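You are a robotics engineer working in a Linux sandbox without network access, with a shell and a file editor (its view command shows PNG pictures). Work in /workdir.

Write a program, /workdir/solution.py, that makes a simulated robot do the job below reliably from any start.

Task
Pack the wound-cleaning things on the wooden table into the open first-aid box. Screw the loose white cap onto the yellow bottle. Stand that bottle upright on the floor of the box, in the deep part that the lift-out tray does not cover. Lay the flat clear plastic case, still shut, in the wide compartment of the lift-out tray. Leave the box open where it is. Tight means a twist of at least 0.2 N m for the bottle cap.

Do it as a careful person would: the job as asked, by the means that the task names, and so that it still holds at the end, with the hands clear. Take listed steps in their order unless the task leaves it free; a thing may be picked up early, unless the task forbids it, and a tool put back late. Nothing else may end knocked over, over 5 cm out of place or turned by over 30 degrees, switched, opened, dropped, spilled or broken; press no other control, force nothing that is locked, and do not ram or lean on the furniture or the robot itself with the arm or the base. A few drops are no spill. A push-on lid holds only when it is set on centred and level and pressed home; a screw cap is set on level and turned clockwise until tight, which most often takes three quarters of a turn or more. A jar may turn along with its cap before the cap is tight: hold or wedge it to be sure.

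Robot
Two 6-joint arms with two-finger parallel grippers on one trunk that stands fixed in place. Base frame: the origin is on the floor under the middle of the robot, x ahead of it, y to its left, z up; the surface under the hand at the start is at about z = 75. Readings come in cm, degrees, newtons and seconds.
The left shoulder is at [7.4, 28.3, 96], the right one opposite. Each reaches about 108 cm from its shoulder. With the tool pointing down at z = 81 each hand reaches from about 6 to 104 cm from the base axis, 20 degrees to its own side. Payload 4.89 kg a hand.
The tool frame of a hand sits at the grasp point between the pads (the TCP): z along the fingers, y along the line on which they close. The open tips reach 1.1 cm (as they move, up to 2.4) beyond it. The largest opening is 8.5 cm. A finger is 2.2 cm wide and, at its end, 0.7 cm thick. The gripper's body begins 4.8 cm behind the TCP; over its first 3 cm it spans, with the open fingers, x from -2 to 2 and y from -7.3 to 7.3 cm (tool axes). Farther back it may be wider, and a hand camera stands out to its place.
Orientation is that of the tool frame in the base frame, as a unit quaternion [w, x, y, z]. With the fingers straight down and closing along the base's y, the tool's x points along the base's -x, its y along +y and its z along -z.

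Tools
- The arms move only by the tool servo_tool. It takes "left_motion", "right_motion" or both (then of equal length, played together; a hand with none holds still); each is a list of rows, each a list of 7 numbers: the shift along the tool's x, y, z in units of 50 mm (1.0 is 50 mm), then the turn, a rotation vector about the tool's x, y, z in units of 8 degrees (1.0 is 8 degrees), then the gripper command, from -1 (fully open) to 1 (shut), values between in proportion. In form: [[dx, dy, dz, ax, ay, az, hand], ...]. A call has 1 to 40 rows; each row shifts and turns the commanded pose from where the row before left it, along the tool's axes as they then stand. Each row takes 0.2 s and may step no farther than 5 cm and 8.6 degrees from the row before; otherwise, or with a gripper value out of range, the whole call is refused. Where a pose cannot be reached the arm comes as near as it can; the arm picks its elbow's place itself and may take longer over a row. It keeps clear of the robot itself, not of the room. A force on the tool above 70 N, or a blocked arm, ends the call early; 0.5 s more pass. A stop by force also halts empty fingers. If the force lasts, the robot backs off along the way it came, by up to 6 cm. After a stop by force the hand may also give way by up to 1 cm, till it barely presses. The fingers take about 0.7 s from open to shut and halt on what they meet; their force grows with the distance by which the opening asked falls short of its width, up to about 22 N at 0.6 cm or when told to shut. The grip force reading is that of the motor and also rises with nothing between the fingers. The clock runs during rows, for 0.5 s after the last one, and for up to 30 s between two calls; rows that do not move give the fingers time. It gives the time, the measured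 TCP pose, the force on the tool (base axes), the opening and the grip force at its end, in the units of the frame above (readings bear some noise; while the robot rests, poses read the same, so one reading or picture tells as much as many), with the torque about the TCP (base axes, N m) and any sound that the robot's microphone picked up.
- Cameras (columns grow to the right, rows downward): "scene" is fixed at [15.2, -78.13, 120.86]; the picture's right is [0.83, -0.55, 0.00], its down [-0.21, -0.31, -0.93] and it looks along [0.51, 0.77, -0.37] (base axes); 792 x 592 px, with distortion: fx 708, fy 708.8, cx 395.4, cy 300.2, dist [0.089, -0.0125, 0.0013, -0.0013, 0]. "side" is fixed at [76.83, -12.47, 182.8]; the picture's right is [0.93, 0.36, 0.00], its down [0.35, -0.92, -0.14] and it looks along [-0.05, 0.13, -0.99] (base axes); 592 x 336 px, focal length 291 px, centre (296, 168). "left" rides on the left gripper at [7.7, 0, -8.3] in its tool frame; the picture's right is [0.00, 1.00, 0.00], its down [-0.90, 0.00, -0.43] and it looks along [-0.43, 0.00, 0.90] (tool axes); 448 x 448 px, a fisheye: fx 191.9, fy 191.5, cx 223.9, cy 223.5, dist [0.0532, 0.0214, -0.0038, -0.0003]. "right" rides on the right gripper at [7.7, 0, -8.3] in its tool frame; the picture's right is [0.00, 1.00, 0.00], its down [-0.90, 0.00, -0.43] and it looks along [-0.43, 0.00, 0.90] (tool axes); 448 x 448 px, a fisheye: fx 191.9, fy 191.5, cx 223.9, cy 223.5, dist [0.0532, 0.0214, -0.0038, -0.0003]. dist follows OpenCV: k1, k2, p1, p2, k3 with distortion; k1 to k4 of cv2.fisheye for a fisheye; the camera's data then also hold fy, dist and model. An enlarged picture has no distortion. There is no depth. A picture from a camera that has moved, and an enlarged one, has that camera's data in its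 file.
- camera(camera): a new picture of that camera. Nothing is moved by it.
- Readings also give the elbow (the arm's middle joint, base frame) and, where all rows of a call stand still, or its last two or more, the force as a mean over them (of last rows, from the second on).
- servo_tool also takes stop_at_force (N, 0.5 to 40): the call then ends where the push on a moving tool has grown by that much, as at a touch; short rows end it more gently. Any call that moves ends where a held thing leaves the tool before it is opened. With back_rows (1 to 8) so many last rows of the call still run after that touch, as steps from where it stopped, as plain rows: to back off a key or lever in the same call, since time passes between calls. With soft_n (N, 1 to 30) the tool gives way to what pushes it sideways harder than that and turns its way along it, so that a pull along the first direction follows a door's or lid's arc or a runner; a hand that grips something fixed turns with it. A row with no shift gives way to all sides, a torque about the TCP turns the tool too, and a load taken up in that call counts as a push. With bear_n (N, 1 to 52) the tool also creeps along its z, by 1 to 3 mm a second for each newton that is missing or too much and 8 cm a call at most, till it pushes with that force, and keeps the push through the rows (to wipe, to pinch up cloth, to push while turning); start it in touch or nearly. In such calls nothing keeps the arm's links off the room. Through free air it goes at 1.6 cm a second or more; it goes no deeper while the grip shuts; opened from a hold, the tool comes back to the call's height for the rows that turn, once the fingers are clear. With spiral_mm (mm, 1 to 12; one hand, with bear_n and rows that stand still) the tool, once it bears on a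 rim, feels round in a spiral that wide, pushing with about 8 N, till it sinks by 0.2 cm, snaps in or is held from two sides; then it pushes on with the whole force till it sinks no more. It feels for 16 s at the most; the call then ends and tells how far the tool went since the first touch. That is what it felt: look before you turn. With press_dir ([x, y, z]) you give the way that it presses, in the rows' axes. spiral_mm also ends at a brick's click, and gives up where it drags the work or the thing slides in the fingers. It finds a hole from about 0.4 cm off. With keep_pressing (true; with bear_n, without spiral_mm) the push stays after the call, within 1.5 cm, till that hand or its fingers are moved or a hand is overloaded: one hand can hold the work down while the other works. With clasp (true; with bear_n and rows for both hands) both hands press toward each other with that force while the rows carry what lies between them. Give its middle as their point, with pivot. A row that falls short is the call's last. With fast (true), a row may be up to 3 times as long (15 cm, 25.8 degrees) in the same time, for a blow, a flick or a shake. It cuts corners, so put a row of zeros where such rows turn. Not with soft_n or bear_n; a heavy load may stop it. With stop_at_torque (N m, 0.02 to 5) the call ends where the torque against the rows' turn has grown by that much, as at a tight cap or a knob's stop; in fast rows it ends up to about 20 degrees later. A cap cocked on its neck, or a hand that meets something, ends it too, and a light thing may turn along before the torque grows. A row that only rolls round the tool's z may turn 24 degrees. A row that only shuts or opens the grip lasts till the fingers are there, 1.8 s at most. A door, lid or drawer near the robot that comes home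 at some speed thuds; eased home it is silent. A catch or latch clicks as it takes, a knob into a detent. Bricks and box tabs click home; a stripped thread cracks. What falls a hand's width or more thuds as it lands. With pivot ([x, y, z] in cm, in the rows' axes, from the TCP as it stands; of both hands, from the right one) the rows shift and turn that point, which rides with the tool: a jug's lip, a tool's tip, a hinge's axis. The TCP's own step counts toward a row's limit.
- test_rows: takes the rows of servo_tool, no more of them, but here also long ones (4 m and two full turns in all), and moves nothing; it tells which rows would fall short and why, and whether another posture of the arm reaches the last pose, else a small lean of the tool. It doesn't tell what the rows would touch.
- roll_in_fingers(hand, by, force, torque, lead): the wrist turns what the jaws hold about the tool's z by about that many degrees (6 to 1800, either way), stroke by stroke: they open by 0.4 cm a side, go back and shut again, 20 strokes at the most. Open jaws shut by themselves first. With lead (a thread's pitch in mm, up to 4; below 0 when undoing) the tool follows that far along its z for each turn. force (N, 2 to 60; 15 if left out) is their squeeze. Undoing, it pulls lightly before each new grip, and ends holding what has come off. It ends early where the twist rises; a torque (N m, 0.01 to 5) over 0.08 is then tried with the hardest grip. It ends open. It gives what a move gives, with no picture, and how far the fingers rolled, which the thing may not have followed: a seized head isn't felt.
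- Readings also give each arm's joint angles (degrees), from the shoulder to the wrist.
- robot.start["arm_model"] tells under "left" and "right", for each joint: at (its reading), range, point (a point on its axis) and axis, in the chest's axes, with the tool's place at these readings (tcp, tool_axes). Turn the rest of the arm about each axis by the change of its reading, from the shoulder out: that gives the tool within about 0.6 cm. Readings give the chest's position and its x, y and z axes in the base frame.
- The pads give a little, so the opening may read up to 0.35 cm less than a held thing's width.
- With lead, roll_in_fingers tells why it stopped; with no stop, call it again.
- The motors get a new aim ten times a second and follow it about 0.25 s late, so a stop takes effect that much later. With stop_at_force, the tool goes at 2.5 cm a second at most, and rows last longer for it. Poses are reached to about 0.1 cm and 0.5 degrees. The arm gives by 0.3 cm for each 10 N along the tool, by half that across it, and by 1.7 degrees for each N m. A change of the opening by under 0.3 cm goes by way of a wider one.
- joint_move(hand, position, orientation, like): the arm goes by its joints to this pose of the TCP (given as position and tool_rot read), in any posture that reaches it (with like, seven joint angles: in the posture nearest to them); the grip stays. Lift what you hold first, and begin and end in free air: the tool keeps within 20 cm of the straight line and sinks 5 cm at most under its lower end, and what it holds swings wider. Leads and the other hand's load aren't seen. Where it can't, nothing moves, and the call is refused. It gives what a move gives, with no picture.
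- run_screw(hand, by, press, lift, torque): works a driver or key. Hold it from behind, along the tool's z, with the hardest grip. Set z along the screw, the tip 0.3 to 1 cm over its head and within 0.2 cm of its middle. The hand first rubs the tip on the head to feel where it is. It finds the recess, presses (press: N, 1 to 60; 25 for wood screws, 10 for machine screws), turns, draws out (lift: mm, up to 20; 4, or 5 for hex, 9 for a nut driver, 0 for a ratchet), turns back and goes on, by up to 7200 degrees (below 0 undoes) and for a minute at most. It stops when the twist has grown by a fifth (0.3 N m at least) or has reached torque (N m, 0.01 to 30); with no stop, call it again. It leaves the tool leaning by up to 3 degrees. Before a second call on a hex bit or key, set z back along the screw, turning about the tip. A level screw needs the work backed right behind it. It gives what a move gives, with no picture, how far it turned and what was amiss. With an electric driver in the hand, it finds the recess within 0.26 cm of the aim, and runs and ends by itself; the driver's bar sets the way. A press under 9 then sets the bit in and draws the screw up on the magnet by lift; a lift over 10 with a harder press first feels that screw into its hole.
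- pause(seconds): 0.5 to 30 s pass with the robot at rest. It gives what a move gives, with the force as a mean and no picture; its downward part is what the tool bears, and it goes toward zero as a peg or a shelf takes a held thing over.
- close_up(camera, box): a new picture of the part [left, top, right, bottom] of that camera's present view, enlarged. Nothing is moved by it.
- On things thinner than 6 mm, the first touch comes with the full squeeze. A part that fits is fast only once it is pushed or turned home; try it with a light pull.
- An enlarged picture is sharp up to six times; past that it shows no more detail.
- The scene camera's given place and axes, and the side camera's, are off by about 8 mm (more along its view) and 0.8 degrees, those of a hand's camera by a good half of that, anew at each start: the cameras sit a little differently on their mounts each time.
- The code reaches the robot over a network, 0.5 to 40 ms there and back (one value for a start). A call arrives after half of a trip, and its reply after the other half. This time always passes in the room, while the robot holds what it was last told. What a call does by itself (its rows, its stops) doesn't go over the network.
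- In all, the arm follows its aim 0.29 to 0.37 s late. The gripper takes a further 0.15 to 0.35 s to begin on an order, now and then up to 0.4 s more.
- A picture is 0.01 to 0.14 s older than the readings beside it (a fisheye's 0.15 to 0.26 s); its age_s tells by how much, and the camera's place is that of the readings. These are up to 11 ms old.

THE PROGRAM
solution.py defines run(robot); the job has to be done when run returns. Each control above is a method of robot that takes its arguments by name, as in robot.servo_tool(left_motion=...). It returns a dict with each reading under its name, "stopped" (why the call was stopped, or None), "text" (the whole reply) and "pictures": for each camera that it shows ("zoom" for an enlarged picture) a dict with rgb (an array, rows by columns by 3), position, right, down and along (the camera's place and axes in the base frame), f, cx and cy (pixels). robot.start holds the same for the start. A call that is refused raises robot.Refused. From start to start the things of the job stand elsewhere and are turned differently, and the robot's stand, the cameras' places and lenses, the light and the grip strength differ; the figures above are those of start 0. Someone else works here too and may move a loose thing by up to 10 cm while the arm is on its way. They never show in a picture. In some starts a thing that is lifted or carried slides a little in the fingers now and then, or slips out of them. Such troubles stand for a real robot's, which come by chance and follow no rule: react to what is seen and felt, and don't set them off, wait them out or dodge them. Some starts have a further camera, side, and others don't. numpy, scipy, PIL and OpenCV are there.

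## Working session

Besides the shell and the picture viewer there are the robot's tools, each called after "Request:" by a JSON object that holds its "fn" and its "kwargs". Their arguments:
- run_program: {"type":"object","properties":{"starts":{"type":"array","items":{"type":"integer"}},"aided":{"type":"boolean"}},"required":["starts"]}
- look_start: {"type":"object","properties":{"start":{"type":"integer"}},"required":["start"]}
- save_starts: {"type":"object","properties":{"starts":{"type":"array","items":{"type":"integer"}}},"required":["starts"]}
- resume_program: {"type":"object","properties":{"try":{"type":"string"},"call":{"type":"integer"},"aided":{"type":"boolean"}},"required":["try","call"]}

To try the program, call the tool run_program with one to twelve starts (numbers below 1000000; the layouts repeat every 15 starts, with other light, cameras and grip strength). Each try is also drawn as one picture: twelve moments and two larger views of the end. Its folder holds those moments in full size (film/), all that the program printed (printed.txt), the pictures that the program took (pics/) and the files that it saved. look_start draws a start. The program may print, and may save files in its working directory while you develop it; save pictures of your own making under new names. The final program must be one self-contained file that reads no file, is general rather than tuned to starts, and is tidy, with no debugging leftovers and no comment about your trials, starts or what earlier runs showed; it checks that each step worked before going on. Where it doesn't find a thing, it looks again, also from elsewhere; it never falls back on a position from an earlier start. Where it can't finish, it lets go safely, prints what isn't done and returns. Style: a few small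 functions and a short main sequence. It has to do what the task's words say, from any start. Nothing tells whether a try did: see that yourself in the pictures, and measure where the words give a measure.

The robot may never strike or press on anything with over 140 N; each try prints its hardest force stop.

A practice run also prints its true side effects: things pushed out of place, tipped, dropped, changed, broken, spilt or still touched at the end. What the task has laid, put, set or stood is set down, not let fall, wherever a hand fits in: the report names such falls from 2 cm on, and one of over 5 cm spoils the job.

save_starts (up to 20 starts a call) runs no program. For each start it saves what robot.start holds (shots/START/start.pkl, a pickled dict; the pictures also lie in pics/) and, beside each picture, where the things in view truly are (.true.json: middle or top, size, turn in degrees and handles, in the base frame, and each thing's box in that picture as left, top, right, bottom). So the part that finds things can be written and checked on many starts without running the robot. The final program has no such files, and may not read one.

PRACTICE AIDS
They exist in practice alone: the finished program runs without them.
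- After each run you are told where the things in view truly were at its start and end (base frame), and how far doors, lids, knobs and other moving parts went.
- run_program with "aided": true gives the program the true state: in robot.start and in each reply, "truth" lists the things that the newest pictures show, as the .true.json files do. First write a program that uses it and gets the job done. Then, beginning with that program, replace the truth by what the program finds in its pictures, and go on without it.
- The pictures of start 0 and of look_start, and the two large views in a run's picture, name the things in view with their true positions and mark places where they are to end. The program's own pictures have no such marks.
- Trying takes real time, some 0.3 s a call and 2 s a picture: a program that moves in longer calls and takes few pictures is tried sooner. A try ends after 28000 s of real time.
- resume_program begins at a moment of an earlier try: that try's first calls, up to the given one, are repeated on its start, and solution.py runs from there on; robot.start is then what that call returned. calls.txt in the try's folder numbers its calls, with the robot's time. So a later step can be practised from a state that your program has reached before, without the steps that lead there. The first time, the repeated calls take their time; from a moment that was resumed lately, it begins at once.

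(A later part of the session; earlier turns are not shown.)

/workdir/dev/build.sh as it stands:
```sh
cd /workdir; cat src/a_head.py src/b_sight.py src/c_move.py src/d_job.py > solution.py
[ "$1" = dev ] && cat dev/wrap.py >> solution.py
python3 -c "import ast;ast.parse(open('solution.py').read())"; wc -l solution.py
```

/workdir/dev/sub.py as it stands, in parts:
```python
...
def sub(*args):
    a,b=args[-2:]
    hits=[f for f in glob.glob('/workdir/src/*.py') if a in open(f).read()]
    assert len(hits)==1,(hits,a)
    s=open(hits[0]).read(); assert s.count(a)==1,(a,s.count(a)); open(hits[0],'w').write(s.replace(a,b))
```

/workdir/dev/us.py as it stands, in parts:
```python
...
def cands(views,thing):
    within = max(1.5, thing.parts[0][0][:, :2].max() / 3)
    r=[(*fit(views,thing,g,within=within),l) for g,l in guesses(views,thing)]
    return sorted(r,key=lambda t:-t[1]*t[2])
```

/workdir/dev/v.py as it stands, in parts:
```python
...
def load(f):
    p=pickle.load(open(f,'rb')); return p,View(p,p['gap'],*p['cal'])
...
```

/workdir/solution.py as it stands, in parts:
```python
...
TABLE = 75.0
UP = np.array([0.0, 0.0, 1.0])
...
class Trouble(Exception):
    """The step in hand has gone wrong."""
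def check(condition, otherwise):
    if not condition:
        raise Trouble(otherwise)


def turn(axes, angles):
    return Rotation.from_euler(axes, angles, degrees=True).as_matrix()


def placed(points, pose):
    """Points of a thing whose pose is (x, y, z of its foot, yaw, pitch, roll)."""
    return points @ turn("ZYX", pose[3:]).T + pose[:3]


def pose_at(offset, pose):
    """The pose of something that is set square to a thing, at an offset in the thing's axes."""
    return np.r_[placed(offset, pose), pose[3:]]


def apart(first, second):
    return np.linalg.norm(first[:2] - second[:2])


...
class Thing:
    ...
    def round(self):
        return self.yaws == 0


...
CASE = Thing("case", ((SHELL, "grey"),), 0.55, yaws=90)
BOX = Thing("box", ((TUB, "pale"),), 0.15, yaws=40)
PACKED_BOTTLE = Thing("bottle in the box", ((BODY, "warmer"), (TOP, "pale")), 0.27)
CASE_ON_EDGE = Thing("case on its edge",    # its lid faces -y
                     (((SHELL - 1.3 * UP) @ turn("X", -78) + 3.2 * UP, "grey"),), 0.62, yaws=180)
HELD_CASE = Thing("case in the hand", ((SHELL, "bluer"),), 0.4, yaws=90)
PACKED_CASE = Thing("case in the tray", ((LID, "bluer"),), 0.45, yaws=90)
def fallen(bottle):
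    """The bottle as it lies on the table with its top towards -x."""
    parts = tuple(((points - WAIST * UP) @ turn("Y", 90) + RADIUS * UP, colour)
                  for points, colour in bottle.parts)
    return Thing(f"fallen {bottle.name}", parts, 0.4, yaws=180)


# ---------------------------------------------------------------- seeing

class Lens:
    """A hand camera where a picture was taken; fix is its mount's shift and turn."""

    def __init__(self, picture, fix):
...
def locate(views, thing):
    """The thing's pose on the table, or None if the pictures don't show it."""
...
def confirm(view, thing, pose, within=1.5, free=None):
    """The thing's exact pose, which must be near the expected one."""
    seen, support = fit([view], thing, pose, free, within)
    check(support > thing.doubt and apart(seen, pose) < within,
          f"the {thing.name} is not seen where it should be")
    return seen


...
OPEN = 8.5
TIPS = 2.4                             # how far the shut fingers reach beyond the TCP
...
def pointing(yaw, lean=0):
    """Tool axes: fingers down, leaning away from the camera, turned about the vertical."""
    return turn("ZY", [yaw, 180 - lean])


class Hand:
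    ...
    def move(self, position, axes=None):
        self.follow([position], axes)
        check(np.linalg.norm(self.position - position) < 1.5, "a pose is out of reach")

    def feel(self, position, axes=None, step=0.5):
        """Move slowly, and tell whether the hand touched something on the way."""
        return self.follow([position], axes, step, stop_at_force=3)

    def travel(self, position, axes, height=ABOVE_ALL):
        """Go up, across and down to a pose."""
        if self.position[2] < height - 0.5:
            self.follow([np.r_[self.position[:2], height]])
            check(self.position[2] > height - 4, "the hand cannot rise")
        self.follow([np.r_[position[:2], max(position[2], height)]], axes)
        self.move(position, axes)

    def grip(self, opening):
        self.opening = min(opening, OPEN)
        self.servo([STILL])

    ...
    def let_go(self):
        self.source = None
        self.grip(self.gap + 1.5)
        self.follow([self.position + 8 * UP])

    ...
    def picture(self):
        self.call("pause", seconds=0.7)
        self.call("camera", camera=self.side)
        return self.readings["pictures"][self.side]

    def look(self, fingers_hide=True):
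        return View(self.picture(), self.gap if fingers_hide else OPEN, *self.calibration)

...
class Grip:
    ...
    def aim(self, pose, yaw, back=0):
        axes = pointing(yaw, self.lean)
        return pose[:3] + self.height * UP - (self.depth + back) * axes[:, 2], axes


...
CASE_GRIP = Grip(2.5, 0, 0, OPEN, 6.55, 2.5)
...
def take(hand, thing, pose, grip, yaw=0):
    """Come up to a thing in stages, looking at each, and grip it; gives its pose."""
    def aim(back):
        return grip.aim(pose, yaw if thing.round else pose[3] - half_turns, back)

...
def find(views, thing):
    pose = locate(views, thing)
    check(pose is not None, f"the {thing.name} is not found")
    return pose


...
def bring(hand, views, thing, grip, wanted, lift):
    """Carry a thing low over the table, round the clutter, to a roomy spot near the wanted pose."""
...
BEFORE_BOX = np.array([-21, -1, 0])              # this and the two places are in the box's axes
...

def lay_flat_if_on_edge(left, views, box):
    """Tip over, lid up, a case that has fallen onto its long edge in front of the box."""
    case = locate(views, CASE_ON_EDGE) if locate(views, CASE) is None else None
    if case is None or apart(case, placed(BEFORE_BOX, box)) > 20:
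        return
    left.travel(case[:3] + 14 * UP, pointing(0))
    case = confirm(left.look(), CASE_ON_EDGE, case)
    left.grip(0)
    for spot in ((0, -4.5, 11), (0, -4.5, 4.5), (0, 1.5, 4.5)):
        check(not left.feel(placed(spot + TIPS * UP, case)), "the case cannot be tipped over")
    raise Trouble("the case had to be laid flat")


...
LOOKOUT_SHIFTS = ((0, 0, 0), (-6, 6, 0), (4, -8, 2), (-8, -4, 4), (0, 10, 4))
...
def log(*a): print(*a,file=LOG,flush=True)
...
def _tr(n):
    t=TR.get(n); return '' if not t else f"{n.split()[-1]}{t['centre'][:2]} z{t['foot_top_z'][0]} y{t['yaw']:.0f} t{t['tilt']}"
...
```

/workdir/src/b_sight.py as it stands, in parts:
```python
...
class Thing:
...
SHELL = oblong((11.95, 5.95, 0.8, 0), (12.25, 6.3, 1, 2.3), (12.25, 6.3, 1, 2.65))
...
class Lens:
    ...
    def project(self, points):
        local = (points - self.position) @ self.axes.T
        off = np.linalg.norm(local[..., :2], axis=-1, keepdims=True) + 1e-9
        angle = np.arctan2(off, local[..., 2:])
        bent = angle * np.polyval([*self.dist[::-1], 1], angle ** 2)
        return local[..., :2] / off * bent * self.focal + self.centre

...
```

Request:
{"fn": "resume_program", "kwargs": {"try": "027_start600011", "call": 319, "aided": true}}

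```text
start 600011: the program ran to its end; ended at 758 s after 90 calls; force stops 0; side effects: none; picture: runs/032_start600011/film.png
truly, at the start (base frame, cm): antiseptic bottle middle [72.4, 7.4, 79.7], turned 54.0 degrees; first-aid box well top [90.6, 8.3, 75.3], turned -89.0 degrees; clear plastic case middle [70.7, -49.2, 76.1], turned -174.0 degrees; wide tray well top [90.3, 21.4, 81.8], turned -89.0 degrees; iodine swab sachet middle [67.0, -23.1, 75.8]; alcohol swab sachet middle [64.6, -27.3, 75.2]; long gauze roll middle [76.9, 34.0, 76.3]; alcohol swab sachet middle [67.5, -22.5, 75.2]; paper scrap middle [67.8, -13.3, 75.4]; bottle cap middle [62.0, 22.9, 75.9], turned -90.0 degrees; short gauze roll middle [80.2, 29.2, 76.4]; long wrapped bandage middle [61.6, -1.6, 76.2]; plaster tape roll middle [84.7, 35.0, 76.2], turned 132.0 degrees; torn foil wrapper middle [71.2, -6.9, 75.3]; short wrapped bandage middle [77.1, -15.5, 76.3]; plaster tape roll middle [85.4, 30.8, 76.2], turned 132.0 degrees
truly, at the end (base frame, cm): antiseptic bottle middle [90.2, 9.1, 80.0], turned 53.0 degrees; first-aid box well top [90.6, 8.3, 75.3], turned -89.0 degrees; clear plastic case middle [90.5, 21.1, 82.9], turned -179.0 degrees; wide tray well top [90.3, 21.2, 81.7], turned -89.0 degrees; alcohol swab sachet middle [64.6, -27.3, 75.2]; iodine swab sachet middle [67.0, -23.1, 75.8]; alcohol swab sachet middle [67.5, -22.5, 75.2]; long gauze roll middle [76.9, 34.0, 76.3]; paper scrap middle [67.8, -13.3, 75.4]; short gauze roll middle [80.2, 29.2, 76.4]; short wrapped bandage middle [77.1, -15.5, 76.3]; plaster tape roll middle [84.7, 35.0, 76.2], turned 132.0 degrees; plaster tape roll middle [85.4, 30.8, 76.2], turned 132.0 degrees
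truly, parts that move: clear case lid turns from 0 (shut) to 95 (open) degrees: -0 at the start, -0 to -0 on the way, -0 at the end; red latch turns from 0 (shut) to 70 (open) degrees: 70.1 at the start, 70.1 to 70.1 on the way, 70.1 at the end; first-aid box lid turns from 0 (shut) to 90 (open) degrees: 96.8 at the start, 96.8 to 96.8 on the way, 96.8 at the end; red carry handle turns from 0 (shut) to 90 (open) degrees: 0.4 at the start, 0.4 to 0.5 on the way, 0.5 at the end
The job is done.
```

```bash
cd /workdir && cat runs/032_start600011/printed.txt; grep -n -E "edge|TROUBLE" runs/032_start600011/log.txt | cut -c1-220 | head -20; sed -n '14,34p' runs/032_start600011/log.txt | cut -c1-260
```

```text
The job is done.
   FIT#10 box x10 [90.37 20.99 75.    0.56  0.    0.  ] sup 0.30 d1.01 box[90.7, 13.9] z75.0 y-89 t0
   FIT#10 box x10 [ 91.71 -35.82  75.     0.36   0.     0.  ] sup 0.16 d3.33 box[90.7, 13.9] z75.0 y-89 t0
   FIT#10 case x10 [72.04 12.9  75.    3.73  0.    0.  ] sup 0.86 d0.47 case[72.0, 13.0] z75.0 y-176 t0
   FIT#10 case x10 [72.04 12.9  75.    3.73  0.    0.  ] sup 0.86 d0.47 case[72.0, 13.0] z75.0 y-176 t0
 660.6 r n1 [ 54.8  -39.94 103.84] yaw-0 gap8.5 F [-0.1 -0.7  0.5] T [-0.02 -0.03 -0.01] j6 -13  
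 665.7 r n22 [72.2  12.9  91.12] yaw3 gap8.5 F [-0.1 -0.4 -0.6] T [0.   0.02 0.02] j6 27  
 667.2 r n4 [72.27 12.79 86.11] yaw4 gap8.5 F [0.3 0.2 0.4] T [ 0.02 -0.01  0.05] j6 27  
   FIT#11 case x1 [71.91 12.89 75.    3.77  0.    0.  ] sup 0.81 d0.12 case[72.0, 13.0] z75.0 y-176 t0
 672.3 r n15 [71.72 13.05 79.97] yaw4 gap8.5 F [0.2 0.1 0.8] T [ 0.    0.01 -0.01] j6 27 {'stop_at_force': 3} 
   FIT#12 case x1 [72.   12.92 75.    3.7   0.    0.  ] sup 0.82 d0.09 case[72.0, 13.0] z75.0 y-176 t0
 675.7 r n7 [71.9  12.86 77.33] yaw4 gap8.5 F [ 0.2 -0.4  0.4] T [ 0.   -0.03  0.04] j6 27 {'stop_at_force': 3} 
   FIT#13 case x1 [71.98 12.92 75.    3.82  0.    0.  ] sup 0.81 d0.02 case[72.0, 13.0] z75.0 y-176 t0
 679.3 r n1 [71.9  12.86 77.35] yaw4 gap6.57 F [ 0.  -0.3 -0.1] T [-0.01 -0.01  0.02] j6 27   bottle[90.2, 9.1] z75.3 y53 t0 cap[90.2, 9.0] z83.3 y-87 t0 case[72.1, 12.7] z75.0 y-176 t0
   ROUTE [71.98 12.92] -> [69.5 12. ] wanted [69.5 12. ] least room 8.0
 680.8 r n4 [71.87 12.83 80.58] yaw4 gap6.57 F [ 1.1 -0.3 -0.9] T [ 0.01 -0.02  0.01] j6 27   bottle[90.2, 9.1] z75.3 y53 t0 cap[90.2, 9.0] z83.3 y-87 t0 case[72.0, 12.7] z78.2 y-176 t0
 682.1 r n3 [69.46 12.01 80.71] yaw1 gap6.57 F [-0.3 -0.2 -0.2] T [ 0.02 -0.01  0.  ] j6 30   bottle[90.2, 9.1] z75.3 y53 t0 cap[90.2, 9.0] z83.3 y-87 t0 case[69.6, 11.9] z78.3 y-179 t0
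 684.0 r n6 [69.57 12.07 79.01] yaw1 gap6.57 F [0.  0.1 0.6] T [0.   0.03 0.02] j6 30 {'stop_at_force': 3}  bottle[90.2, 9.1] z75.3 y53 t0 cap[90.2, 9.0] z83.3 y-87 t0 case[69.7, 12.0] z76.6 y-179 t0
 686.4 r n13 [69.6  12.03 77.36] yaw1 gap6.57 F [-0.1  0.6 -0.2] T [-0.02 -0.06  0.02] j6 30 {'stop_at_force': 3} stopped in row 9 (right hand): the force on the tool changed by as much as  bottle[90.2, 9.1] z75.3 y53 t0 cap[90.2, 9.0] z83.3 y-87 t0 case[69.8,
 687.7 r n1 [69.54 12.   77.36] yaw1 gap8.11 F [-0.9 -0.6  0.3] T [0.01 0.01 0.  ] j6 30  
 689.4 r n5 [69.43 11.95 85.19] yaw1 gap8.14 F [-0.7 -1.  -0.5] T [ 0.01  0.01 -0.02] j6 30  
 690.9 r n4 [69.38 12.02 91.12] yaw1 gap8.14 F [-0.6  1.  -0.4] T [ 0.    0.02 -0.02] j6 30  
```

```bash
cd /workdir && cat > dev/edge.py <<'EOF'

# ======== dev only: stand the case on its long edge in front of the box
def stand_on_edge(left, right, views):
    box = find(views, BOX)
    spot = pose_at(BEFORE_BOX, box)
    case = bring(right, views, CASE, CASE_GRIP, np.array([46, -12, TABLE, 80, 0, 0.]), 3.2)
    case = take(right, CASE, case, CASE_GRIP, 90); right.let_go()
    yaw = case[3] - 180 * round((case[3] - 90) / 180)
    pos, axes = CASE_GRIP.aim(case, yaw)
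    right.grip(OPEN); right.move(pos + 3.5 * axes[:, 0] + 5 * UP, axes); right.feel(pos + 3.5 * axes[:, 0]); right.grip(0)
    right.move(right.position + 16 * UP)
    right.move(np.array([62, -3.5, 96.]), pointing(90))
    right.move(np.array([62, -3.5, 96.]), turn("Y", -90) @ pointing(90))
    left.grip(6.5); left.move(np.array([63.2, 12, 106.]), pointing(-90)); left.move(np.array([63.2, 3.8, 106.]))
    left.feel(np.array([63.2, 3.8, 98.])); left.grip(0)
    right.grip(OPEN); right.move(right.position + (-9, -3, 0)); right.move(np.array([55, -30, 104.]), pointing(90)); right.move(right.home, pointing(0))
    want = YAWS[int(abs(left.readings['left_wrist_force'][0]) * 10) % len(YAWS)]
    axes = turn("Z", want) @ turn("Y", 12) @ pointing(-90)
    log('WANT', want)
    left.move(np.r_[spot[:2] + (-2, 0), 95], axes)
    left.move(np.r_[spot[:2] + (-2, 0), 83], axes)
    left.feel(np.r_[spot[:2] + (-2, 0), 78], step=0.2)
    left.let_go(); left.picture(); log('EDGE', _tr('clear plastic case'))
YAWS=(90,30,150,-20,60,120)
STEPS=STEPS[:2]+(('edge',stand_on_edge),)+STEPS[2:]; LOOKOUT_SHIFTS=LOOKOUT_SHIFTS[:2]
EOF
sh dev/build.sh dev && cat dev/edge.py >> solution.py
```

```text
823 solution.py
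```

Request:
{"fn": "run_program", "kwargs": {"starts": [65], "aided": true}}

```text
start 65: the program ran to its end; ended at 976 s after 536 calls; force stops 0; side effects: none; picture: runs/033_start65/film.png
truly, at the start (base frame, cm): antiseptic bottle middle [68.5, 5.4, 79.7], turned -172.0 degrees; first-aid box well top [90.6, 8.3, 75.3], turned -89.0 degrees; clear plastic case middle [81.5, -28.3, 76.1], turned 29.0 degrees; wide tray well top [90.3, 21.4, 81.8], turned -89.0 degrees; bottle cap middle [62.0, 22.9, 75.9], turned -90.0 degrees; long wrapped bandage middle [61.6, -1.6, 76.2]; paper scrap middle [67.8, -13.3, 75.4]; iodine swab sachet middle [67.0, -23.1, 75.8]; alcohol swab sachet middle [67.5, -22.5, 75.2]; torn foil wrapper middle [71.2, -6.9, 75.3]; alcohol swab sachet middle [64.6, -27.3, 75.2]; short wrapped bandage middle [77.1, -15.5, 76.3]; torn paper sleeve middle [74.1, -3.6, 75.4]; long gauze roll middle [76.9, 34.0, 76.3]; short gauze roll middle [80.2, 29.2, 76.4]; bottle cap middle [90.4, -12.9, 85.7], turned -140.0 degrees
truly, at the end (base frame, cm): antiseptic bottle middle [88.8, 8.0, 80.0], turned -177.0 degrees; first-aid box well top [90.6, 8.3, 75.3], turned -89.0 degrees; clear plastic case middle [69.7, 15.1, 78.1], turned -121.0 degrees; wide tray well top [90.3, 21.3, 81.8], turned -89.0 degrees; alcohol swab sachet middle [64.6, -27.3, 75.2]; iodine swab sachet middle [67.0, -23.1, 75.8]; alcohol swab sachet middle [67.5, -22.5, 75.2]; long gauze roll middle [76.9, 34.0, 76.3]; paper scrap middle [67.8, -13.3, 75.4]; short gauze roll middle [80.2, 29.2, 76.4]; clear case lid middle [71.1, 14.3, 78.2], turned to 0.0 degrees (shut 0.0, open 95.0); short wrapped bandage middle [77.1, -15.5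, 76.3]; plaster tape roll middle [84.7, 35.0, 76.2], turned 132.0 degrees; plaster tape roll middle [85.4, 30.8, 76.2], turned 132.0 degrees
truly, parts that move: clear case lid turns from 0 (shut) to 95 (open) degrees: -0 at the start, -0 to 0.1 on the way, 0 at the end; red latch turns from 0 (shut) to 70 (open) degrees: 70.1 at the start, 70.1 to 70.1 on the way, 70.1 at the end; first-aid box lid turns from 0 (shut) to 90 (open) degrees: 96.8 at the start, 96.8 to 96.8 on the way, 96.8 at the end; red carry handle turns from 0 (shut) to 90 (open) degrees: 0.4 at the start, 0.4 to 0.5 on the way, 0.5 at the end; carton flap turns from 0 (shut) to 88 (open) degrees: -0 at the start, -0 to -0 on the way, -0 at the end
The cap is tight at 0.36 N m.
Beginning the step again: the case is not seen where it should be.
Beginning the step again: the case is not found.
Beginning the step again: the case is not found.
Beginning the step again: the case is not found.
Beginning the step again: the case is not found.
Beginning the step again: the case is not found.
Beginning the step again: the case is not found.
Stopped (too many tries). Not done: laying the case in the tray.
```

```bash
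cd /workdir && grep -n -E "WANT|EDGE|edge|TROUBLE" runs/033_start65/log.txt | cut -c1-220 | head -20; n=$(grep -n EDGE runs/033_start65/log.txt | head -1 | cut -d: -f1); sed -n "$((n+14)),$((n+26))p" runs/033_start65/log.txt | cut -c1-200; cat dev/us.py; cat dev/v.py
```

```text
182:TROUBLE the case is not seen where it should be
246:WANT 150
252:EDGE case[69.7, 15.1] z75.0 y-121 t89
271:TROUBLE the case is not found
286:TROUBLE the case is not found
301:TROUBLE the case is not found
316:TROUBLE the case is not found
331:TROUBLE the case is not found
346:TROUBLE the case is not found
347:TROUBLE too many tries
 664.2 r n13 [ 64.65 -21.93  92.79] yaw0 gap8.51 F [ 0.5 -0.1  1.6] T [-0.02  0.    0.03] j6 4  
 668.0 r n10 [ 72.92 -22.08  98.81] yaw-0 gap8.51 F [-0.3  0.3 -0.8] T [-0.01 -0.01  0.01] j6 6  
 672.1 r n11 [ 55.01 -40.1  103.94] yaw0 gap8.51 F [-0.1  0.6  0.4] T [ 0.01 -0.03  0.04] j6 -14  
   FIT#81 box x10 [90.39 13.54 75.    1.23  0.    0.  ] sup 0.60 d0.66 box[90.7, 13.9] z75.0 y-89 t0
   FIT#81 box x10 [90.3  19.92 75.    0.71  0.    0.  ] sup 0.33 d0.80 box[90.7, 13.9] z75.0 y-89 t0
TROUBLE the case is not found
 687.1 l n14 [58.36 10.1  94.68] yaw-70 gap8.53 F [-0.2 -1.3 -0.3] T [-0.02 -0.01 -0.02] j6 -48  
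 691.4 l n12 [61.9  16.17 94.39] yaw-0 gap8.53 F [ 0.3 -0.4 -0.3] T [-0.01  0.   -0.01] j6 11  
 695.9 l n13 [58.14 21.84 94.46] yaw70 gap8.53 F [ 0.8  0.1 -0.2] T [ 0.02 -0.02  0.02] j6 73  
 700.3 l n13 [57.75 15.84 92.86] yaw-0 gap8.53 F [ 0.4  0.4 -1. ] T [-0.05  0.   -0.02] j6 9  
 704.2 l n10 [65.83 16.08 98.83] yaw-0 gap8.53 F [ 0.1  0.3 -0.1] T [ 0.03 -0.02  0.01] j6 12  
 708.4 l n12 [ 52.1   42.12 103.85] yaw-0 gap8.53 F [-0.6  0.2 -0.8] T [ 0.    0.02 -0.01] j6 -17  
 711.9 r n13 [ 58.95 -21.72  94.51] yaw-70 gap8.51 F [ 0.8 -0.6 -0.2] T [0.01 0.01 0.02] j6 73  
"surveys of unaided run dirs"
exec(open('/workdir/dev/v.py').read())
import json,glob
from PIL import Image
def pic(f):
    p=json.load(open(f[:-4]+'.json')); p['rgb']=np.array(Image.open(f).convert('RGB')); p['n']=f.split('/')[-1][:-4]; return p
def usurveys(d):
    P=[pic(f) for f in sorted(glob.glob(d+'/pics/*.png')) if ('left' in f.split('/')[-1] or 'right' in f.split('/')[-1]) and '000_' not in f.split('/')[-1]]
    out=[];cal={};i=0
    while i+10<=len(P):
        g=P[i:i+10]
        if all(p['position'][2]>102.3 for p in g) and all('left' in p['n'] for p in g[:5]) and all('right' in p['n'] for p in g[5:]):
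            if not cal: cal={k:(mount_error(h),wood_hues(h)) for k,h in (('l',g[:5]),('r',g[5:]))}
            vs=[View(p,OPEN,*cal[p['n'][4]]) for p in g]
            for v,p in zip(vs,g): v.rgb=p['rgb']; v.p=p
            out.append(vs); i+=10
        else: i+=1
    return out
def cands(views,thing):
    within = max(1.5, thing.parts[0][0][:, :2].max() / 3)
    r=[(*fit(views,thing,g,within=within),l) for g,l in guesses(views,thing)]
    return sorted(r,key=lambda t:-t[1]*t[2])
import sys,pickle,numpy as np,cv2
sys.path.insert(0,'/workdir')
src=''.join(open(f'/workdir/src/{n}.py').read() for n in ('a_head','b_sight','c_move','d_job'))
exec(src,globals())
np.set_printoptions(precision=2,suppress=True,linewidth=200)
def load(f):
    p=pickle.load(open(f,'rb')); return p,View(p,p['gap'],*p['cal'])
def draw(p,v,thing,pose,S=2):
    ims=[cv2.resize(p['rgb'][:,:,::-1].copy(),None,fx=S,fy=S)]
    for c in sorted({c for _,c in thing.parts}):
        im=np.nan_to_num(np.clip(v.images[c],0,1),nan=.3); ims.append(cv2.resize(cv2.cvtColor(np.uint8(im*255),cv2.COLOR_GRAY2BGR),None,fx=S,fy=S))
    for c,sp,n in outline(v,thing,pose):
        for q in v.project(placed(sp,pose)):
            for im in ims: cv2.circle(im,(int(q[0]*S+S/2),int(q[1]*S+S/2)),1,(0,0,255),-1)
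    return np.hstack(ims)
```

```bash
cd /workdir && cat > dev/t74.py <<'EOF'
exec(open('/workdir/dev/us.py').read())
def psurveys(d,first):
    fs=sorted(glob.glob(d+'/*_*.pkl')); out=[]; i=first-1
    while i+10<=len(fs):
        g=[load(f) for f in fs[i:i+10]]
        if all(p['position'][2]>102.3 for p,_ in g) and [p['hand'] for p,_ in g]==5*['left']+5*['right']:
            for p,v in g: v.p=p; v.rgb=p['rgb']
            out.append([v for _,v in g]); i+=10
        else: i+=1
    return out
if __name__=='__main__':
    S=psurveys('runs/033_start65',72)
    print(len(S))
    for vs in S[:2]:
        print([t for n,t in vs[0].p['T'].items() if 'clear' in n])
        for ang in (-78,-89,78):
            th=Thing('e',(((SHELL - 1.3 * UP) @ turn("X", ang) + 3.2 * UP, "grey"),), 0.62, yaws=180)
            for p,s,l in cands(vs,th)[:3]: print(ang,p,round(s,2),round(l,2))
    vs=S[0]; T=vs[0].p['T']['clear plastic case']
    ims=[]
    for v in vs[:5]:
        c=v.project(np.array(T['centre'])); x,y=np.clip(c.astype(int),60,388)
        a=v.rgb[y-60:y+60,x-60:x+60,::-1]; b=cv2.cvtColor(np.uint8(255*np.nan_to_num(np.clip(v.images['grey'],0,1)))[y-60:y+60,x-60:x+60],8)
        ims.append(cv2.resize(np.vstack([a,b]),None,fx=2,fy=2))
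    cv2.imwrite('dev/o.png',np.hstack(ims))
EOF
python3 dev/t74.py
```

```text
6
[{'name': 'clear plastic case', 'centre': [69.7, 15.1, 78.1], 'size': [12.1, 6.2, 2.3], 'yaw': -121.0, 'tilt': 89, 'foot_top_z': [75.0, 81.3]}, {'name': 'clear case lid', 'centre': [71.1, 14.3, 78.2], 'handles': [[70.8, 14.5, 81.5]], 'moves': 'turns', 'axis': [0.52, 0.85, 0.0], 'pivot': [70.8, 14.5, 74.9], 'now': 0.0, 'shut_open': [0.0, 95.0]}]
-78 [69.82 14.89 75.   58.55  0.    0.  ] 0.5 0.67
-78 [  70.35   14.63   75.   -121.11    0.      0.  ] 0.49 0.67
-78 [85.71 61.04 75.   -1.1   0.    0.  ] 0.52 0.49
-89 [69.88 14.9  75.   59.26  0.    0.  ] 0.9 0.72
-89 [ 69.89  14.86  75.   238.95   0.     0.  ] 0.87 0.72
-89 [100.92 -33.48  75.   -89.95   0.     0.  ] 0.48 0.54
78 [  69.82   14.89   75.   -121.45    0.      0.  ] 0.5 0.67
78 [70.35 14.63 75.   58.89  0.    0.  ] 0.49 0.67
78 [  85.71   61.04   75.   -181.1     0.      0.  ] 0.52 0.49
[{'name': 'clear plastic case', 'centre': [69.7, 15.1, 78.1], 'size': [12.1, 6.2, 2.3], 'yaw': -121.0, 'tilt': 89, 'foot_top_z': [75.0, 81.3]}, {'name': 'clear case lid', 'centre': [71.1, 14.3, 78.2], 'handles': [[70.8, 14.5, 81.5]], 'moves': 'turns', 'axis': [0.52, 0.85, 0.0], 'pivot': [70.8, 14.5, 74.9], 'now': 0.0, 'shut_open': [0.0, 95.0]}]
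-78 [70.19 14.66 75.   58.59  0.    0.  ] 0.54 0.61
-78 [  69.89   14.78   75.   -114.84    0.      0.  ] 0.47 0.61
-78 [100.17 -26.27  75.    90.14   0.     0.  ] 0.47 0.53
-89 [69.76 14.91 75.   58.82  0.    0.  ] 0.89 0.56
-89 [  69.86   14.78   75.   -121.07    0.      0.  ] 0.83 0.56
-89 [100.85 -27.19  75.   -90.34   0.     0.  ] 0.48 0.54
78 [  70.19   14.66   75.   -121.41    0.      0.  ] 0.54 0.61
78 [69.89 14.78 75.   65.16  0.    0.  ] 0.47 0.61
78 [100.17 -26.27  75.   -89.86   0.     0.  ] 0.47 0.53
```

View /workdir/dev/o.png

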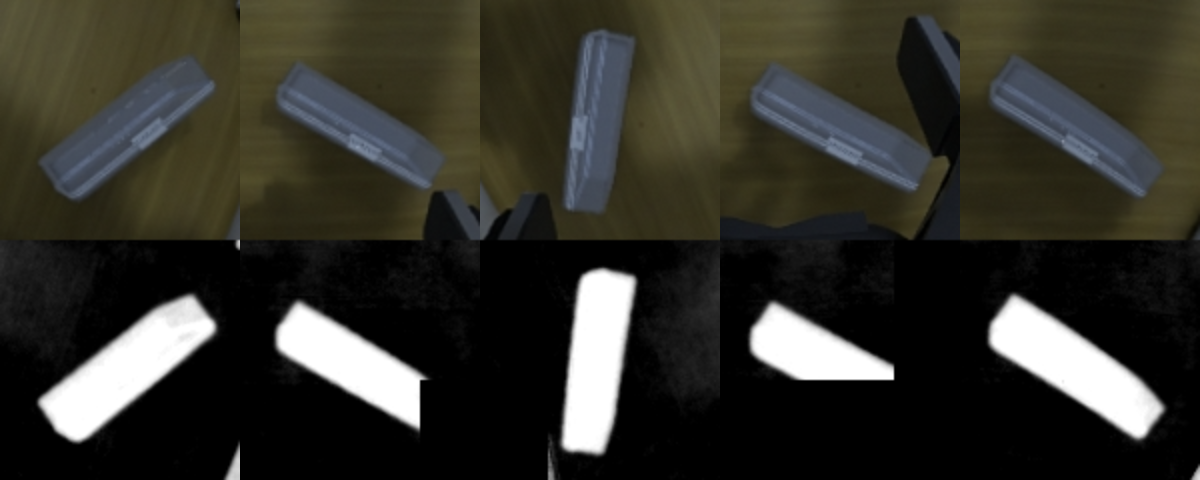

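```bash
cd /workdir && cat dev/sub.py && python3 - <<'EOF'
exec(open('/workdir/dev/sub.py').read())
sub('''CASE_ON_EDGE = Thing("case on its edge",    # its lid faces -y
                     (((SHELL - 1.3 * UP) @ turn("X", -78) + 3.2 * UP, "grey"),), 0.62, yaws=180)
''','')
sub('''    return Thing(f"fallen {bottle.name}", parts, 0.4, yaws=180)
''','''    return Thing(f"fallen {bottle.name}", parts, 0.4, yaws=180)


def on_edge(roll):
    """The case as it stands on a long edge with its lid towards -y."""
    points = (SHELL - 1.3 * UP) @ turn("X", -roll) + 3.2 * UP
    return Thing("case on its edge", ((points, "grey"),), 0.62, yaws=180)
''')
sub('''def lay_flat_if_on_edge(left, views, box):
    """Tip over, lid up, a case that has fallen onto its long edge in front of the box."""
    case = locate(views, CASE_ON_EDGE) if locate(views, CASE) is None else None
    if case is None or apart(case, placed(BEFORE_BOX, box)) > 20:
        return
    left.travel(case[:3] + 14 * UP, pointing(0))
    case = confirm(left.look(), CASE_ON_EDGE, case)
    left.grip(0)
    for spot in ((0, -4.5, 11), (0, -4.5, 4.5), (0, 1.5, 4.5)):
        check(not left.feel(placed(spot + TIPS * UP, case)), "the case cannot be tipped over")
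    raise Trouble("the case had to be laid flat")
''','''def lay_flat_if_on_edge(left, views, box):
    """Tip over, lid up, a case that has fallen onto its latch or its hinge in front of the box."""
    for thing in (on_edge(78), on_edge(89)):
        case = locate(views, thing)
        if case is not None and apart(case, placed(BEFORE_BOX, box)) < 20:
            left.travel(case[:3] + 14 * UP, pointing(0))
            case = confirm(left.look(), thing, case)
            left.grip(0)
            for spot in ((0, -4.5, 11), (0, -4.5, 5), (0, 1.5, 5)):
                check(not left.feel(placed(spot + TIPS * UP, case)), "the case does not tip over")
            raise Trouble("the case had to be laid flat")
''')
sub('''    lay_flat_if_on_edge(left, views, box)
    case = bring''','''    if locate(views, CASE) is None:
        lay_flat_if_on_edge(left, views, box)
    case = bring''')
EOF
sh dev/build.sh dev && sed -i 's/^YAWS=.*/YAWS=(90,30,150,-20,60,120)/' dev/edge.py && cat dev/edge.py >> solution.py
```

```text
import glob
def sub(*args):
    a,b=args[-2:]
    hits=[f for f in glob.glob('/workdir/src/*.py') if a in open(f).read()]
    assert len(hits)==1,(hits,a)
    s=open(hits[0]).read(); assert s.count(a)==1,(a,s.count(a)); open(hits[0],'w').write(s.replace(a,b))
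828 solution.py
```

Request:
{"fn": "run_program", "kwargs": {"starts": [66,68,70,74], "aided": true}}

```text
start 66: the program ran to its end; ended at 1303 s after 715 calls; force stops 0; side effects: none; picture: runs/034_start66/film.png
truly, at the start (base frame, cm): antiseptic bottle middle [80.7, 21.1, 79.7], turned -77.0 degrees; first-aid box well top [95.6, 8.3, 75.3], turned -89.0 degrees; clear plastic case middle [61.0, -41.6, 76.1], turned 102.0 degrees; wide tray well top [95.3, 21.4, 81.8], turned -89.0 degrees; iodine swab sachet middle [72.0, -23.1, 75.8]; alcohol swab sachet middle [69.6, -27.3, 75.2]; long wrapped bandage middle [66.6, -1.6, 76.2]; paper scrap middle [72.8, -13.3, 75.4]; alcohol swab sachet middle [72.5, -22.5, 75.2]; bottle cap middle [67.0, 22.9, 75.9], turned -90.0 degrees; clear case lid middle [60.9, -41.6, 77.8], turned to -0.0 degrees (shut 0.0, open 95.0); torn foil wrapper middle [76.2, -6.9, 75.3]; short wrapped bandage middle [82.1, -15.5, 76.3]
truly, at the end (base frame, cm): antiseptic bottle middle [94.2, 8.3, 80.0], turned 144.0 degrees; first-aid box well top [95.6, 8.3, 75.3], turned -89.0 degrees; clear plastic case middle [95.5, 21.5, 82.9], turned 180.0 degrees; wide tray well top [95.3, 21.2, 81.7], turned -89.0 degrees; alcohol swab sachet middle [69.6, -27.3, 75.2]; iodine swab sachet middle [72.0, -23.1, 75.8]; alcohol swab sachet middle [72.5, -22.5, 75.2]; long gauze roll middle [81.9, 34.0, 76.3]; paper scrap middle [72.8, -13.3, 75.4]
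truly, parts that move: clear case lid turns from 0 (shut) to 95 (open) degrees: -0 at the start, -0 to 0.1 on the way, -0 at the end; first-aid box lid turns from 0 (shut) to 90 (open) degrees: 96.8 at the start, 96.8 to 96.8 on the way, 96.8 at the end; red carry handle turns from 0 (shut) to 90 (open) degrees: 0.4 at the start, 0.4 to 0.5 on the way, 0.5 at the end; red latch turns from 0 (shut) to 70 (open) degrees: 70.1 at the start, 70.1 to 70.1 on the way, 70.1 at the end
Beginning the step again: the bottle was set down on the way.
The cap is tight at 0.33 N m.
Beginning the step again: the thing has slipped from the fingers.
Beginning the step again: the bottle had to be stood up.
Beginning the step again: the thing has slipped from the fingers.
Beginning the step again: the case is not seen where it should be.
Beginning the step again: the case had to be laid flat.
The job is done.

start 68: the program ran to its end; ended at 1094 s after 578 calls; force stops 0; side effects: aid tray was pushed out of place; aid tray was dropped, not set down; picture: runs/034_start68/film.png
truly, at the start (base frame, cm): antiseptic bottle middle [54.5, 19.3, 79.7], turned 174.0 degrees; first-aid box well top [90.6, 8.3, 75.3], turned -89.0 degrees; clear plastic case middle [64.2, -35.2, 76.1], turned 139.0 degrees; wide tray well top [90.3, 21.4, 81.8], turned -89.0 degrees; paper scrap middle [67.8, -13.3, 75.4]; iodine swab sachet middle [67.0, -23.1, 75.8]; alcohol swab sachet middle [67.5, -22.5, 75.2]; long wrapped bandage middle [61.6, -1.6, 76.2]; alcohol swab sachet middle [64.6, -27.3, 75.2]; torn foil wrapper middle [71.2, -6.9, 75.3]; short wrapped bandage middle [77.1, -15.5, 76.3]; clear case lid middle [64.2, -35.2, 77.8], turned to -0.0 degrees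 (shut 0.0, open 95.0); torn paper sleeve middle [74.1, -3.6, 75.4]; bottle cap middle [90.4, -12.9, 85.7], turned -140.0 degrees; bottle cap middle [62.0, 22.9, 75.9], turned -90.0 degrees; long gauze roll middle [76.9, 34.0, 76.3]
truly, at the end (base frame, cm): antiseptic bottle middle [89.2, 8.6, 80.0], turned 175.0 degrees; first-aid box well top [90.6, 8.3, 75.3], turned -89.0 degrees; clear plastic case middle [58.5, 11.3, 76.4], turned -145.0 degrees; wide tray well top [58.8, 11.7, 75.3], turned -53.0 degrees; alcohol swab sachet middle [64.6, -27.3, 75.2]; iodine swab sachet middle [67.0, -23.1, 75.8]; alcohol swab sachet middle [67.5, -22.5, 75.2]; long gauze roll middle [76.9, 34.0, 76.3]; clear case lid middle [58.5, 11.3, 78.0], turned to -0.0 degrees (shut 0.0, open 95.0); paper scrap middle [67.8, -13.3, 75.4]; short gauze roll middle [80.2, 29.2, 76.4]; short wrapped bandage middle [77.1, -15.5, 76.3]; plaster tape roll middle [84.7, 35.0, 76.2], turned 132.0 degrees; lift-out tray middle [60.0, 10.1, 76.6], turned -53.0 degrees; plaster tape roll middle [85.4, 30.8, 76.2], turned 132.0 degrees
truly, parts that move: clear case lid turns from 0 (shut) to 95 (open) degrees: -0 at the start, -0 to 0.1 on the way, -0 at the end; red latch turns from 0 (shut) to 70 (open) degrees: 70.1 at the start, 70.1 to 70.1 on the way, 70.1 at the end; first-aid box lid turns from 0 (shut) to 90 (open) degrees: 96.8 at the start, 96.8 to 97 on the way, 97 at the end; red carry handle turns from 0 (shut) to 90 (open) degrees: 0.4 at the start, 0.4 to 0.5 on the way, 0.5 at the end
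The cap is tight at 0.34 N m.
Beginning the step again: a pose is out of reach.
Beginning the step again: the case had to be laid flat.
Beginning the step again: the case in the tray is not seen where it should be.
Beginning the step again: the case is not found.
Beginning the step again: the case is not found.
Beginning the step again: the case is not found.
Beginning the step again: the case is not found.
Stopped (too many tries). Not done: laying the case in the tray.

start 70: the program ran to its end; ended at 1156 s after 584 calls; force stops 0; side effects: none; picture: runs/034_start70/film.png
truly, at the start (base frame, cm): antiseptic bottle middle [70.7, 16.5, 79.7], turned -127.0 degrees; first-aid box well top [90.6, 8.3, 75.3], turned -89.0 degrees; clear plastic case middle [55.3, -25.1, 76.1], turned 107.0 degrees; wide tray well top [90.3, 21.4, 81.8], turned -89.0 degrees; bottle cap middle [62.0, 22.9, 75.9], turned -90.0 degrees; clear case lid middle [55.2, -25.1, 77.8], turned to -0.0 degrees (shut 0.0, open 95.0); long gauze roll middle [76.9, 34.0, 76.3]; long wrapped bandage middle [61.6, -1.6, 76.2]; short gauze roll middle [80.2, 29.2, 76.4]; paper scrap middle [67.8, -13.3, 75.4]; iodine swab sachet middle [67.0, -23.1, 75.8]; alcohol swab sachet middle [67.5, -22.5, 75.2]; torn foil wrapper middle [71.2, -6.9, 75.3]; alcohol swab sachet middle [64.6, -27.3, 75.2]; plaster tape roll middle [84.7, 35.0, 76.2], turned 132.0 degrees; plaster tape roll middle [85.4, 30.8, 76.2], turned 132.0 degrees
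truly, at the end (base frame, cm): antiseptic bottle middle [89.5, 8.0, 80.0], turned -128.0 degrees; first-aid box well top [90.6, 8.3, 75.3], turned -89.0 degrees; clear plastic case middle [66.2, 8.7, 79.4], turned 71.0 degrees; wide tray well top [90.3, 21.3, 81.8], turned -89.0 degrees; alcohol swab sachet middle [64.6, -27.3, 75.2]; iodine swab sachet middle [67.0, -23.1, 75.8]; alcohol swab sachet middle [67.5, -22.5, 75.2]; long gauze roll middle [76.9, 34.0, 76.3]; paper scrap middle [67.8, -13.3, 75.4]; short gauze roll middle [80.2, 29.2, 76.4]; clear case lid middle [64.6, 9.2, 79.4], turned to 0.0 degrees (shut 0.0, open 95.0); short wrapped bandage middle [77.1, -15.5, 76.3]; plaster tape roll middle [84.7, 35.0, 76.2], turned 132.0 degrees; plaster tape roll middle [85.4, 30.8, 76.2], turned 132.0 degrees
truly, parts that move: clear case lid turns from 0 (shut) to 95 (open) degrees: -0 at the start, -0 to 0.1 on the way, 0 at the end; red latch turns from 0 (shut) to 70 (open) degrees: 70.1 at the start, 70.1 to 70.1 on the way, 70.1 at the end; first-aid box lid turns from 0 (shut) to 90 (open) degrees: 96.8 at the start, 96.8 to 96.8 on the way, 96.8 at the end; red carry handle turns from 0 (shut) to 90 (open) degrees: 0.4 at the start, 0.4 to 0.5 on the way, 0.5 at the end
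The cap is tight at 0.38 N m.
Beginning the step again: the thing has slipped from the fingers.
Beginning the step again: the case is not seen where it should be.
Beginning the step again: the case is not found.
Beginning the step again: the case is not found.
Beginning the step again: the case is not found.
Beginning the step again: the case is not found.
Beginning the step again: the case is not found.
Beginning the step again: the case is not found.
Stopped (too many tries). Not done: laying the case in the tray.

start 74: the program ran to its end; ended at 1368 s after 728 calls; force stops 0; side effects: none; picture: runs/034_start74/film.png
truly, at the start (base frame, cm): antiseptic bottle middle [60.0, 28.7, 79.7], turned -178.0 degrees; first-aid box well top [95.6, 3.3, 75.3], turned -89.0 degrees; clear plastic case middle [79.5, -46.1, 76.1], turned 76.0 degrees; wide tray well top [95.3, 16.4, 81.8], turned -89.0 degrees; long wrapped bandage middle [66.6, -6.6, 76.2]; paper scrap middle [72.8, -18.3, 75.4]; iodine swab sachet middle [72.0, -28.1, 75.8]; alcohol swab sachet middle [72.5, -27.5, 75.2]; alcohol swab sachet middle [69.6, -32.3, 75.2]; torn foil wrapper middle [76.2, -11.9, 75.3]; torn paper sleeve middle [79.1, -8.6, 75.4]; short wrapped bandage middle [82.1, -20.5, 76.3]; bottle cap middle [67.0, 17.9, 75.9], turned -90.0 degrees; long gauze roll middle [81.8, 29.0, 76.3]
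truly, at the end (base frame, cm): antiseptic bottle middle [93.9, 3.2, 80.0], turned 160.0 degrees; first-aid box well top [95.6, 3.3, 75.3], turned -89.0 degrees; clear plastic case middle [58.9, 19.2, 78.1], turned -103.0 degrees; wide tray well top [95.3, 16.3, 81.8], turned -89.0 degrees; alcohol swab sachet middle [69.6, -32.3, 75.2]; iodine swab sachet middle [72.0, -28.1, 75.8]; clear case lid middle [60.4, 18.9, 78.2], turned to 0.0 degrees (shut 0.0, open 95.0); alcohol swab sachet middle [72.5, -27.5, 75.2]; paper scrap middle [72.8, -18.3, 75.4]; long gauze roll middle [81.8, 29.0, 76.3]; short wrapped bandage middle [82.1, -20.5, 76.3]; long wrapped bandage middle [66.6, -6.6, 76.2]
truly, parts that move: clear case lid turns from 0 (shut) to 95 (open) degrees: -0 at the start, -0 to 0.1 on the way, 0 at the end; first-aid box lid turns from 0 (shut) to 90 (open) degrees: 96.8 at the start, 96.8 to 96.8 on the way, 96.8 at the end; red latch turns from 0 (shut) to 70 (open) degrees: 70.1 at the start, 70.1 to 70.1 on the way, 70.1 at the end; red carry handle turns from 0 (shut) to 90 (open) degrees: 0.4 at the start, 0.4 to 0.5 on the way, 0.5 at the end; carton flap turns from 0 (shut) to 88 (open) degrees: -0 at the start, -0 to -0 on the way, -0 at the end
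The cap is tight at 0.36 N m.
Beginning the step again: the capped bottle was set down on the way.
Beginning the step again: the thing has slipped from the fingers.
Beginning the step again: the thing has slipped from the fingers.
Beginning the step again: the case had to be laid flat.
Beginning the step again: the case had to be laid flat.
Beginning the step again: the case on its edge is not seen where it should be.
Beginning the step again: the case had to be laid flat.
Beginning the step again: the case on its edge is not seen where it should be.
Beginning the step again: the case had to be laid flat.
Stopped (too many tries). Not done: laying the case in the tray.
```

```bash
cd /workdir && f=runs/034_start68/log.txt; n=$(grep -n "laid flat" $f | head -1 | cut -d: -f1); grep -E "WANT|EDGE" $f; sed -n "$((n-8)),$((n))p" $f | cut -c1-190 ; echo ...; m=$(grep -n "case in the tray is not" $f | head -1 | cut -d: -f1); sed -n "$((m-24)),$((m+4))p" $f | sed -e 's/bottle\[.*cap\[[^c]*//' -e 's/stopped in row/row/' -e 's/: the force on the tool changed by as much as//' | cut -c1-220
```

```text
WANT 90
EDGE case[71.6, 11.4] z75.0 y178 t89
   FIT#76 case on its edge x10 [71.55 11.05 75.   -2.37  0.    0.  ] sup 0.73 d0.46 case[71.6, 11.4] z75.0 y178 t89
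 657.0 l n15 [71.96 11.63 91.07] yaw-0 gap8.52 F [ 0.2 -0.2 -1. ] T [0.01 0.03 0.01] j6 14  
 658.2 l n3 [71.58 11.03 89.09] yaw0 gap8.52 F [0.1 0.2 0.3] T [ 0.   -0.01  0.02] j6 14  
   FIT#77 case on its edge x1 [71.67 11.16 75.   -2.43  0.    0.  ] sup 0.72 d0.16 case[71.6, 11.4] z75.0 y178 t89
 661.4 l n1 [71.58 11.04 89.09] yaw0 gap0.0 F [ 0.6 -0.8 -0.4] T [ 0.04 -0.02  0.  ] j6 14   bottle[89.3, 8.6] z75.3 y175 t0 cap[89.3, 8.5] z83.3 y-84 t0 case[71.6, 11.4] z75.0 y178 t89
 664.2 l n11 [71.41  6.48 88.35] yaw0 gap0.0 F [ 0.4  0.1 -1.2] T [0.03 0.01 0.  ] j6 18 {'stop_at_force': 3}  bottle[89.3, 8.6] z75.3 y175 t0 cap[89.3, 8.5] z83.3 y-84 t0 case[71.6, 11.4] z
 667.7 l n14 [71.51  6.75 82.37] yaw0 gap0.0 F [-0.2 -0.8  0.1] T [-0.02  0.03  0.01] j6 18 {'stop_at_force': 3}  bottle[89.3, 8.6] z75.3 y175 t0 cap[89.3, 8.5] z83.3 y-84 t0 case[71.6, 11.4
 671.1 l n14 [71.73 12.54 82.27] yaw0 gap0.0 F [-0.6  0.4 -0.6] T [-0.02  0.01  0.03] j6 13 {'stop_at_force': 3}  bottle[89.3, 8.6] z75.3 y175 t0 cap[89.3, 8.5] z83.3 y-84 t0 case[71.6, 16.2
TROUBLE the case had to be laid flat
...
 774.6 r n21 [ 55.11 -39.95 104.05] yaw-0 gap8.04 F [-0.3 -0.4 -0.7] T [-0.04 -0.03  0.01] j6 -13  
 775.8 r n3 [ 55.02 -40.   103.98] yaw-0 gap8.04 F [ 0.2 -1.1  0.6] T [-0.02  0.02  0.01] j6 -13  
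 777.0 r n1 [ 55.02 -40.   103.98] yaw0 gap8.52 F [-0.4 -0.7  0.5] T [ 0.02 -0.04  0.  ] j6 -14  
 781.3 l n18 [90.43 16.35 98.42] yaw0 gap8.46 F [0.4 0.1 1.2] T [ 0.03  0.   -0.01] j6 8  
 782.5 l n3 [90.54 16.18 98.62] yaw0 gap8.46 F [0.1 0.2 0.9] T [ 0.   -0.01  0.01] j6 8  
   FIT#91 box x1 [90.26 13.98 75.    0.78  0.    0.  ] sup 0.34 d0.20 box[90.7, 13.9] z75.0 y-89 t0
 784.6 l n1 [90.53 16.18 98.62] yaw0 gap8.46 F [ 0.7  0.1 -0.4] T [ 0.    0.   -0.01] j6 8  
 787.5 l n11 [67.5  12.4  91.09] yaw1 gap8.46 F [0.5 0.4 0.2] T [ 0.01 -0.02  0.01] j6 17  
 788.9 l n4 [67.3  12.78 86.18] yaw1 gap8.46 F [-0.2  0.  -0.5] T [ 0.03 -0.02 -0.01] j6 16  
   FIT#92 case x1 [69.63 12.4  75.    1.63  0.    0.  ] sup 0.88 d0.16 case[69.7, 12.4] z75.0 y-178 t0
 793.7 l n14 [69.27 12.2  80.55] yaw2 gap8.46 F [ 0.2 -0.3  0.2] T [-0.02 -0.01  0.01] j6 17 {'stop_at_force': 3} 
   FIT#93 case x1 [69.64 12.42 75.    1.84  0.    0.  ] sup 0.92 d0.03 case[69.7, 12.4] z75.0 y-178 t0
 797.0 l n7 [69.09 12.45 78.49] yaw2 gap8.46 F [ 0.9  0.1 -0.4] T [ 0.01 -0.02 -0.03] j6 17 {'stop_at_force': 3} 
   FIT#94 case x1 [69.65 12.42 75.    1.85  0.    0.  ] sup 0.91 d0.01 case[69.7, 12.4] z75.0 y-178 t0
 800.5 l n1 [69.09 12.44 78.51] yaw2 gap6.59 F [0.1 0.6 2.6] T [-0.01  0.05  0.02] j6 17   case[69.7, 12.3] z75.0 y-178 t0
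 802.3 l n6 [69.09 12.09 90.37] yaw2 gap6.59 F [-0.9 -0.5 -0.8] T [ 0.01  0.   -0.02] j6 17   case[69.7, 12.0] z86.9 y-178 t0
 804.9 l n10 [89.95 21.67 89.79] yaw1 gap6.59 F [ 0.4 -0.1 -1.2] T [ 0.02 -0.03  0.03] j6 6   case[90.5, 21.6] z86.2 y-179 t1
 806.2 l n3 [89.86 21.19 90.38] yaw0 gap6.59 F [ 0.4 -0.2 -0.4] T [-0.03  0.01 -0.02] j6 6   case[90.4, 21.1] z86.8 y-180 t1
 809.6 l n14 [89.89 21.36 87.2 ] yaw1 gap6.59 F [-0.5  0.1 -0.4] T [-0.01  0.   -0.03] j6 6 {'stop_at_force': 3}  case[90.4, 21.2] z83.6 y-179 t1
   FIT#95 case in the hand x1 [90.8  21.2  83.35  0.78 -1.48  0.  ] sup 0.79 d0.55 case[90.4, 21.2] z83.6 y-179 t1
 812.8 l n7 [89.86 21.36 86.59] yaw1 gap6.59 F [-0.6  0.7 -0.3] T [ 0.01 -0.01  0.  ] j6 6 {'stop_at_force': 3} row 6 (left hand) w case[90.4, 21.2] z83.0 y-179 t1
 814.0 l n1 [89.87 21.36 86.55] yaw1 gap8.24 F [ 0.3 -1.1 -0.1] T [ 0.01 -0.02 -0.02] j6 6  
 815.6 l n5 [90.11 21.39 94.47] yaw1 gap8.24 F [ 0.  -0.5 -0.6] T [ 0.03  0.01 -0.01] j6 6  
   FIT#96 case in the tray x1 [90.26 21.31 81.75  0.78  0.    0.  ] sup 0.00 d0.00 case[90.7, 21.3] z90.3 y-178 t0
TROUBLE the case in the tray is not seen where it should be
 821.0 l n17 [ 51.7   41.91 104.13] yaw-0 gap8.24 F [ 0.2 -0.1 -0.8] T [ 0.   -0.01 -0.02] j6 -17  
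 822.2 l n3 [ 52.09  42.07 103.99] yaw-0 gap8.24 F [-0.2 -0.1  0. ] T [0.   0.01 0.01] j6 -17  
 823.7 l n1 [ 52.09  42.06 103.97] yaw-0 gap8.74 F [-0.2  0.   0.8] T [ 0.02 -0.01 -0.01] j6 -17  
 827.5 l n16 [64.06  4.19 94.52] yaw-70 gap8.74 F [1.  0.2 0. ] T [ 0.   -0.05  0.02] j6 -45  
```

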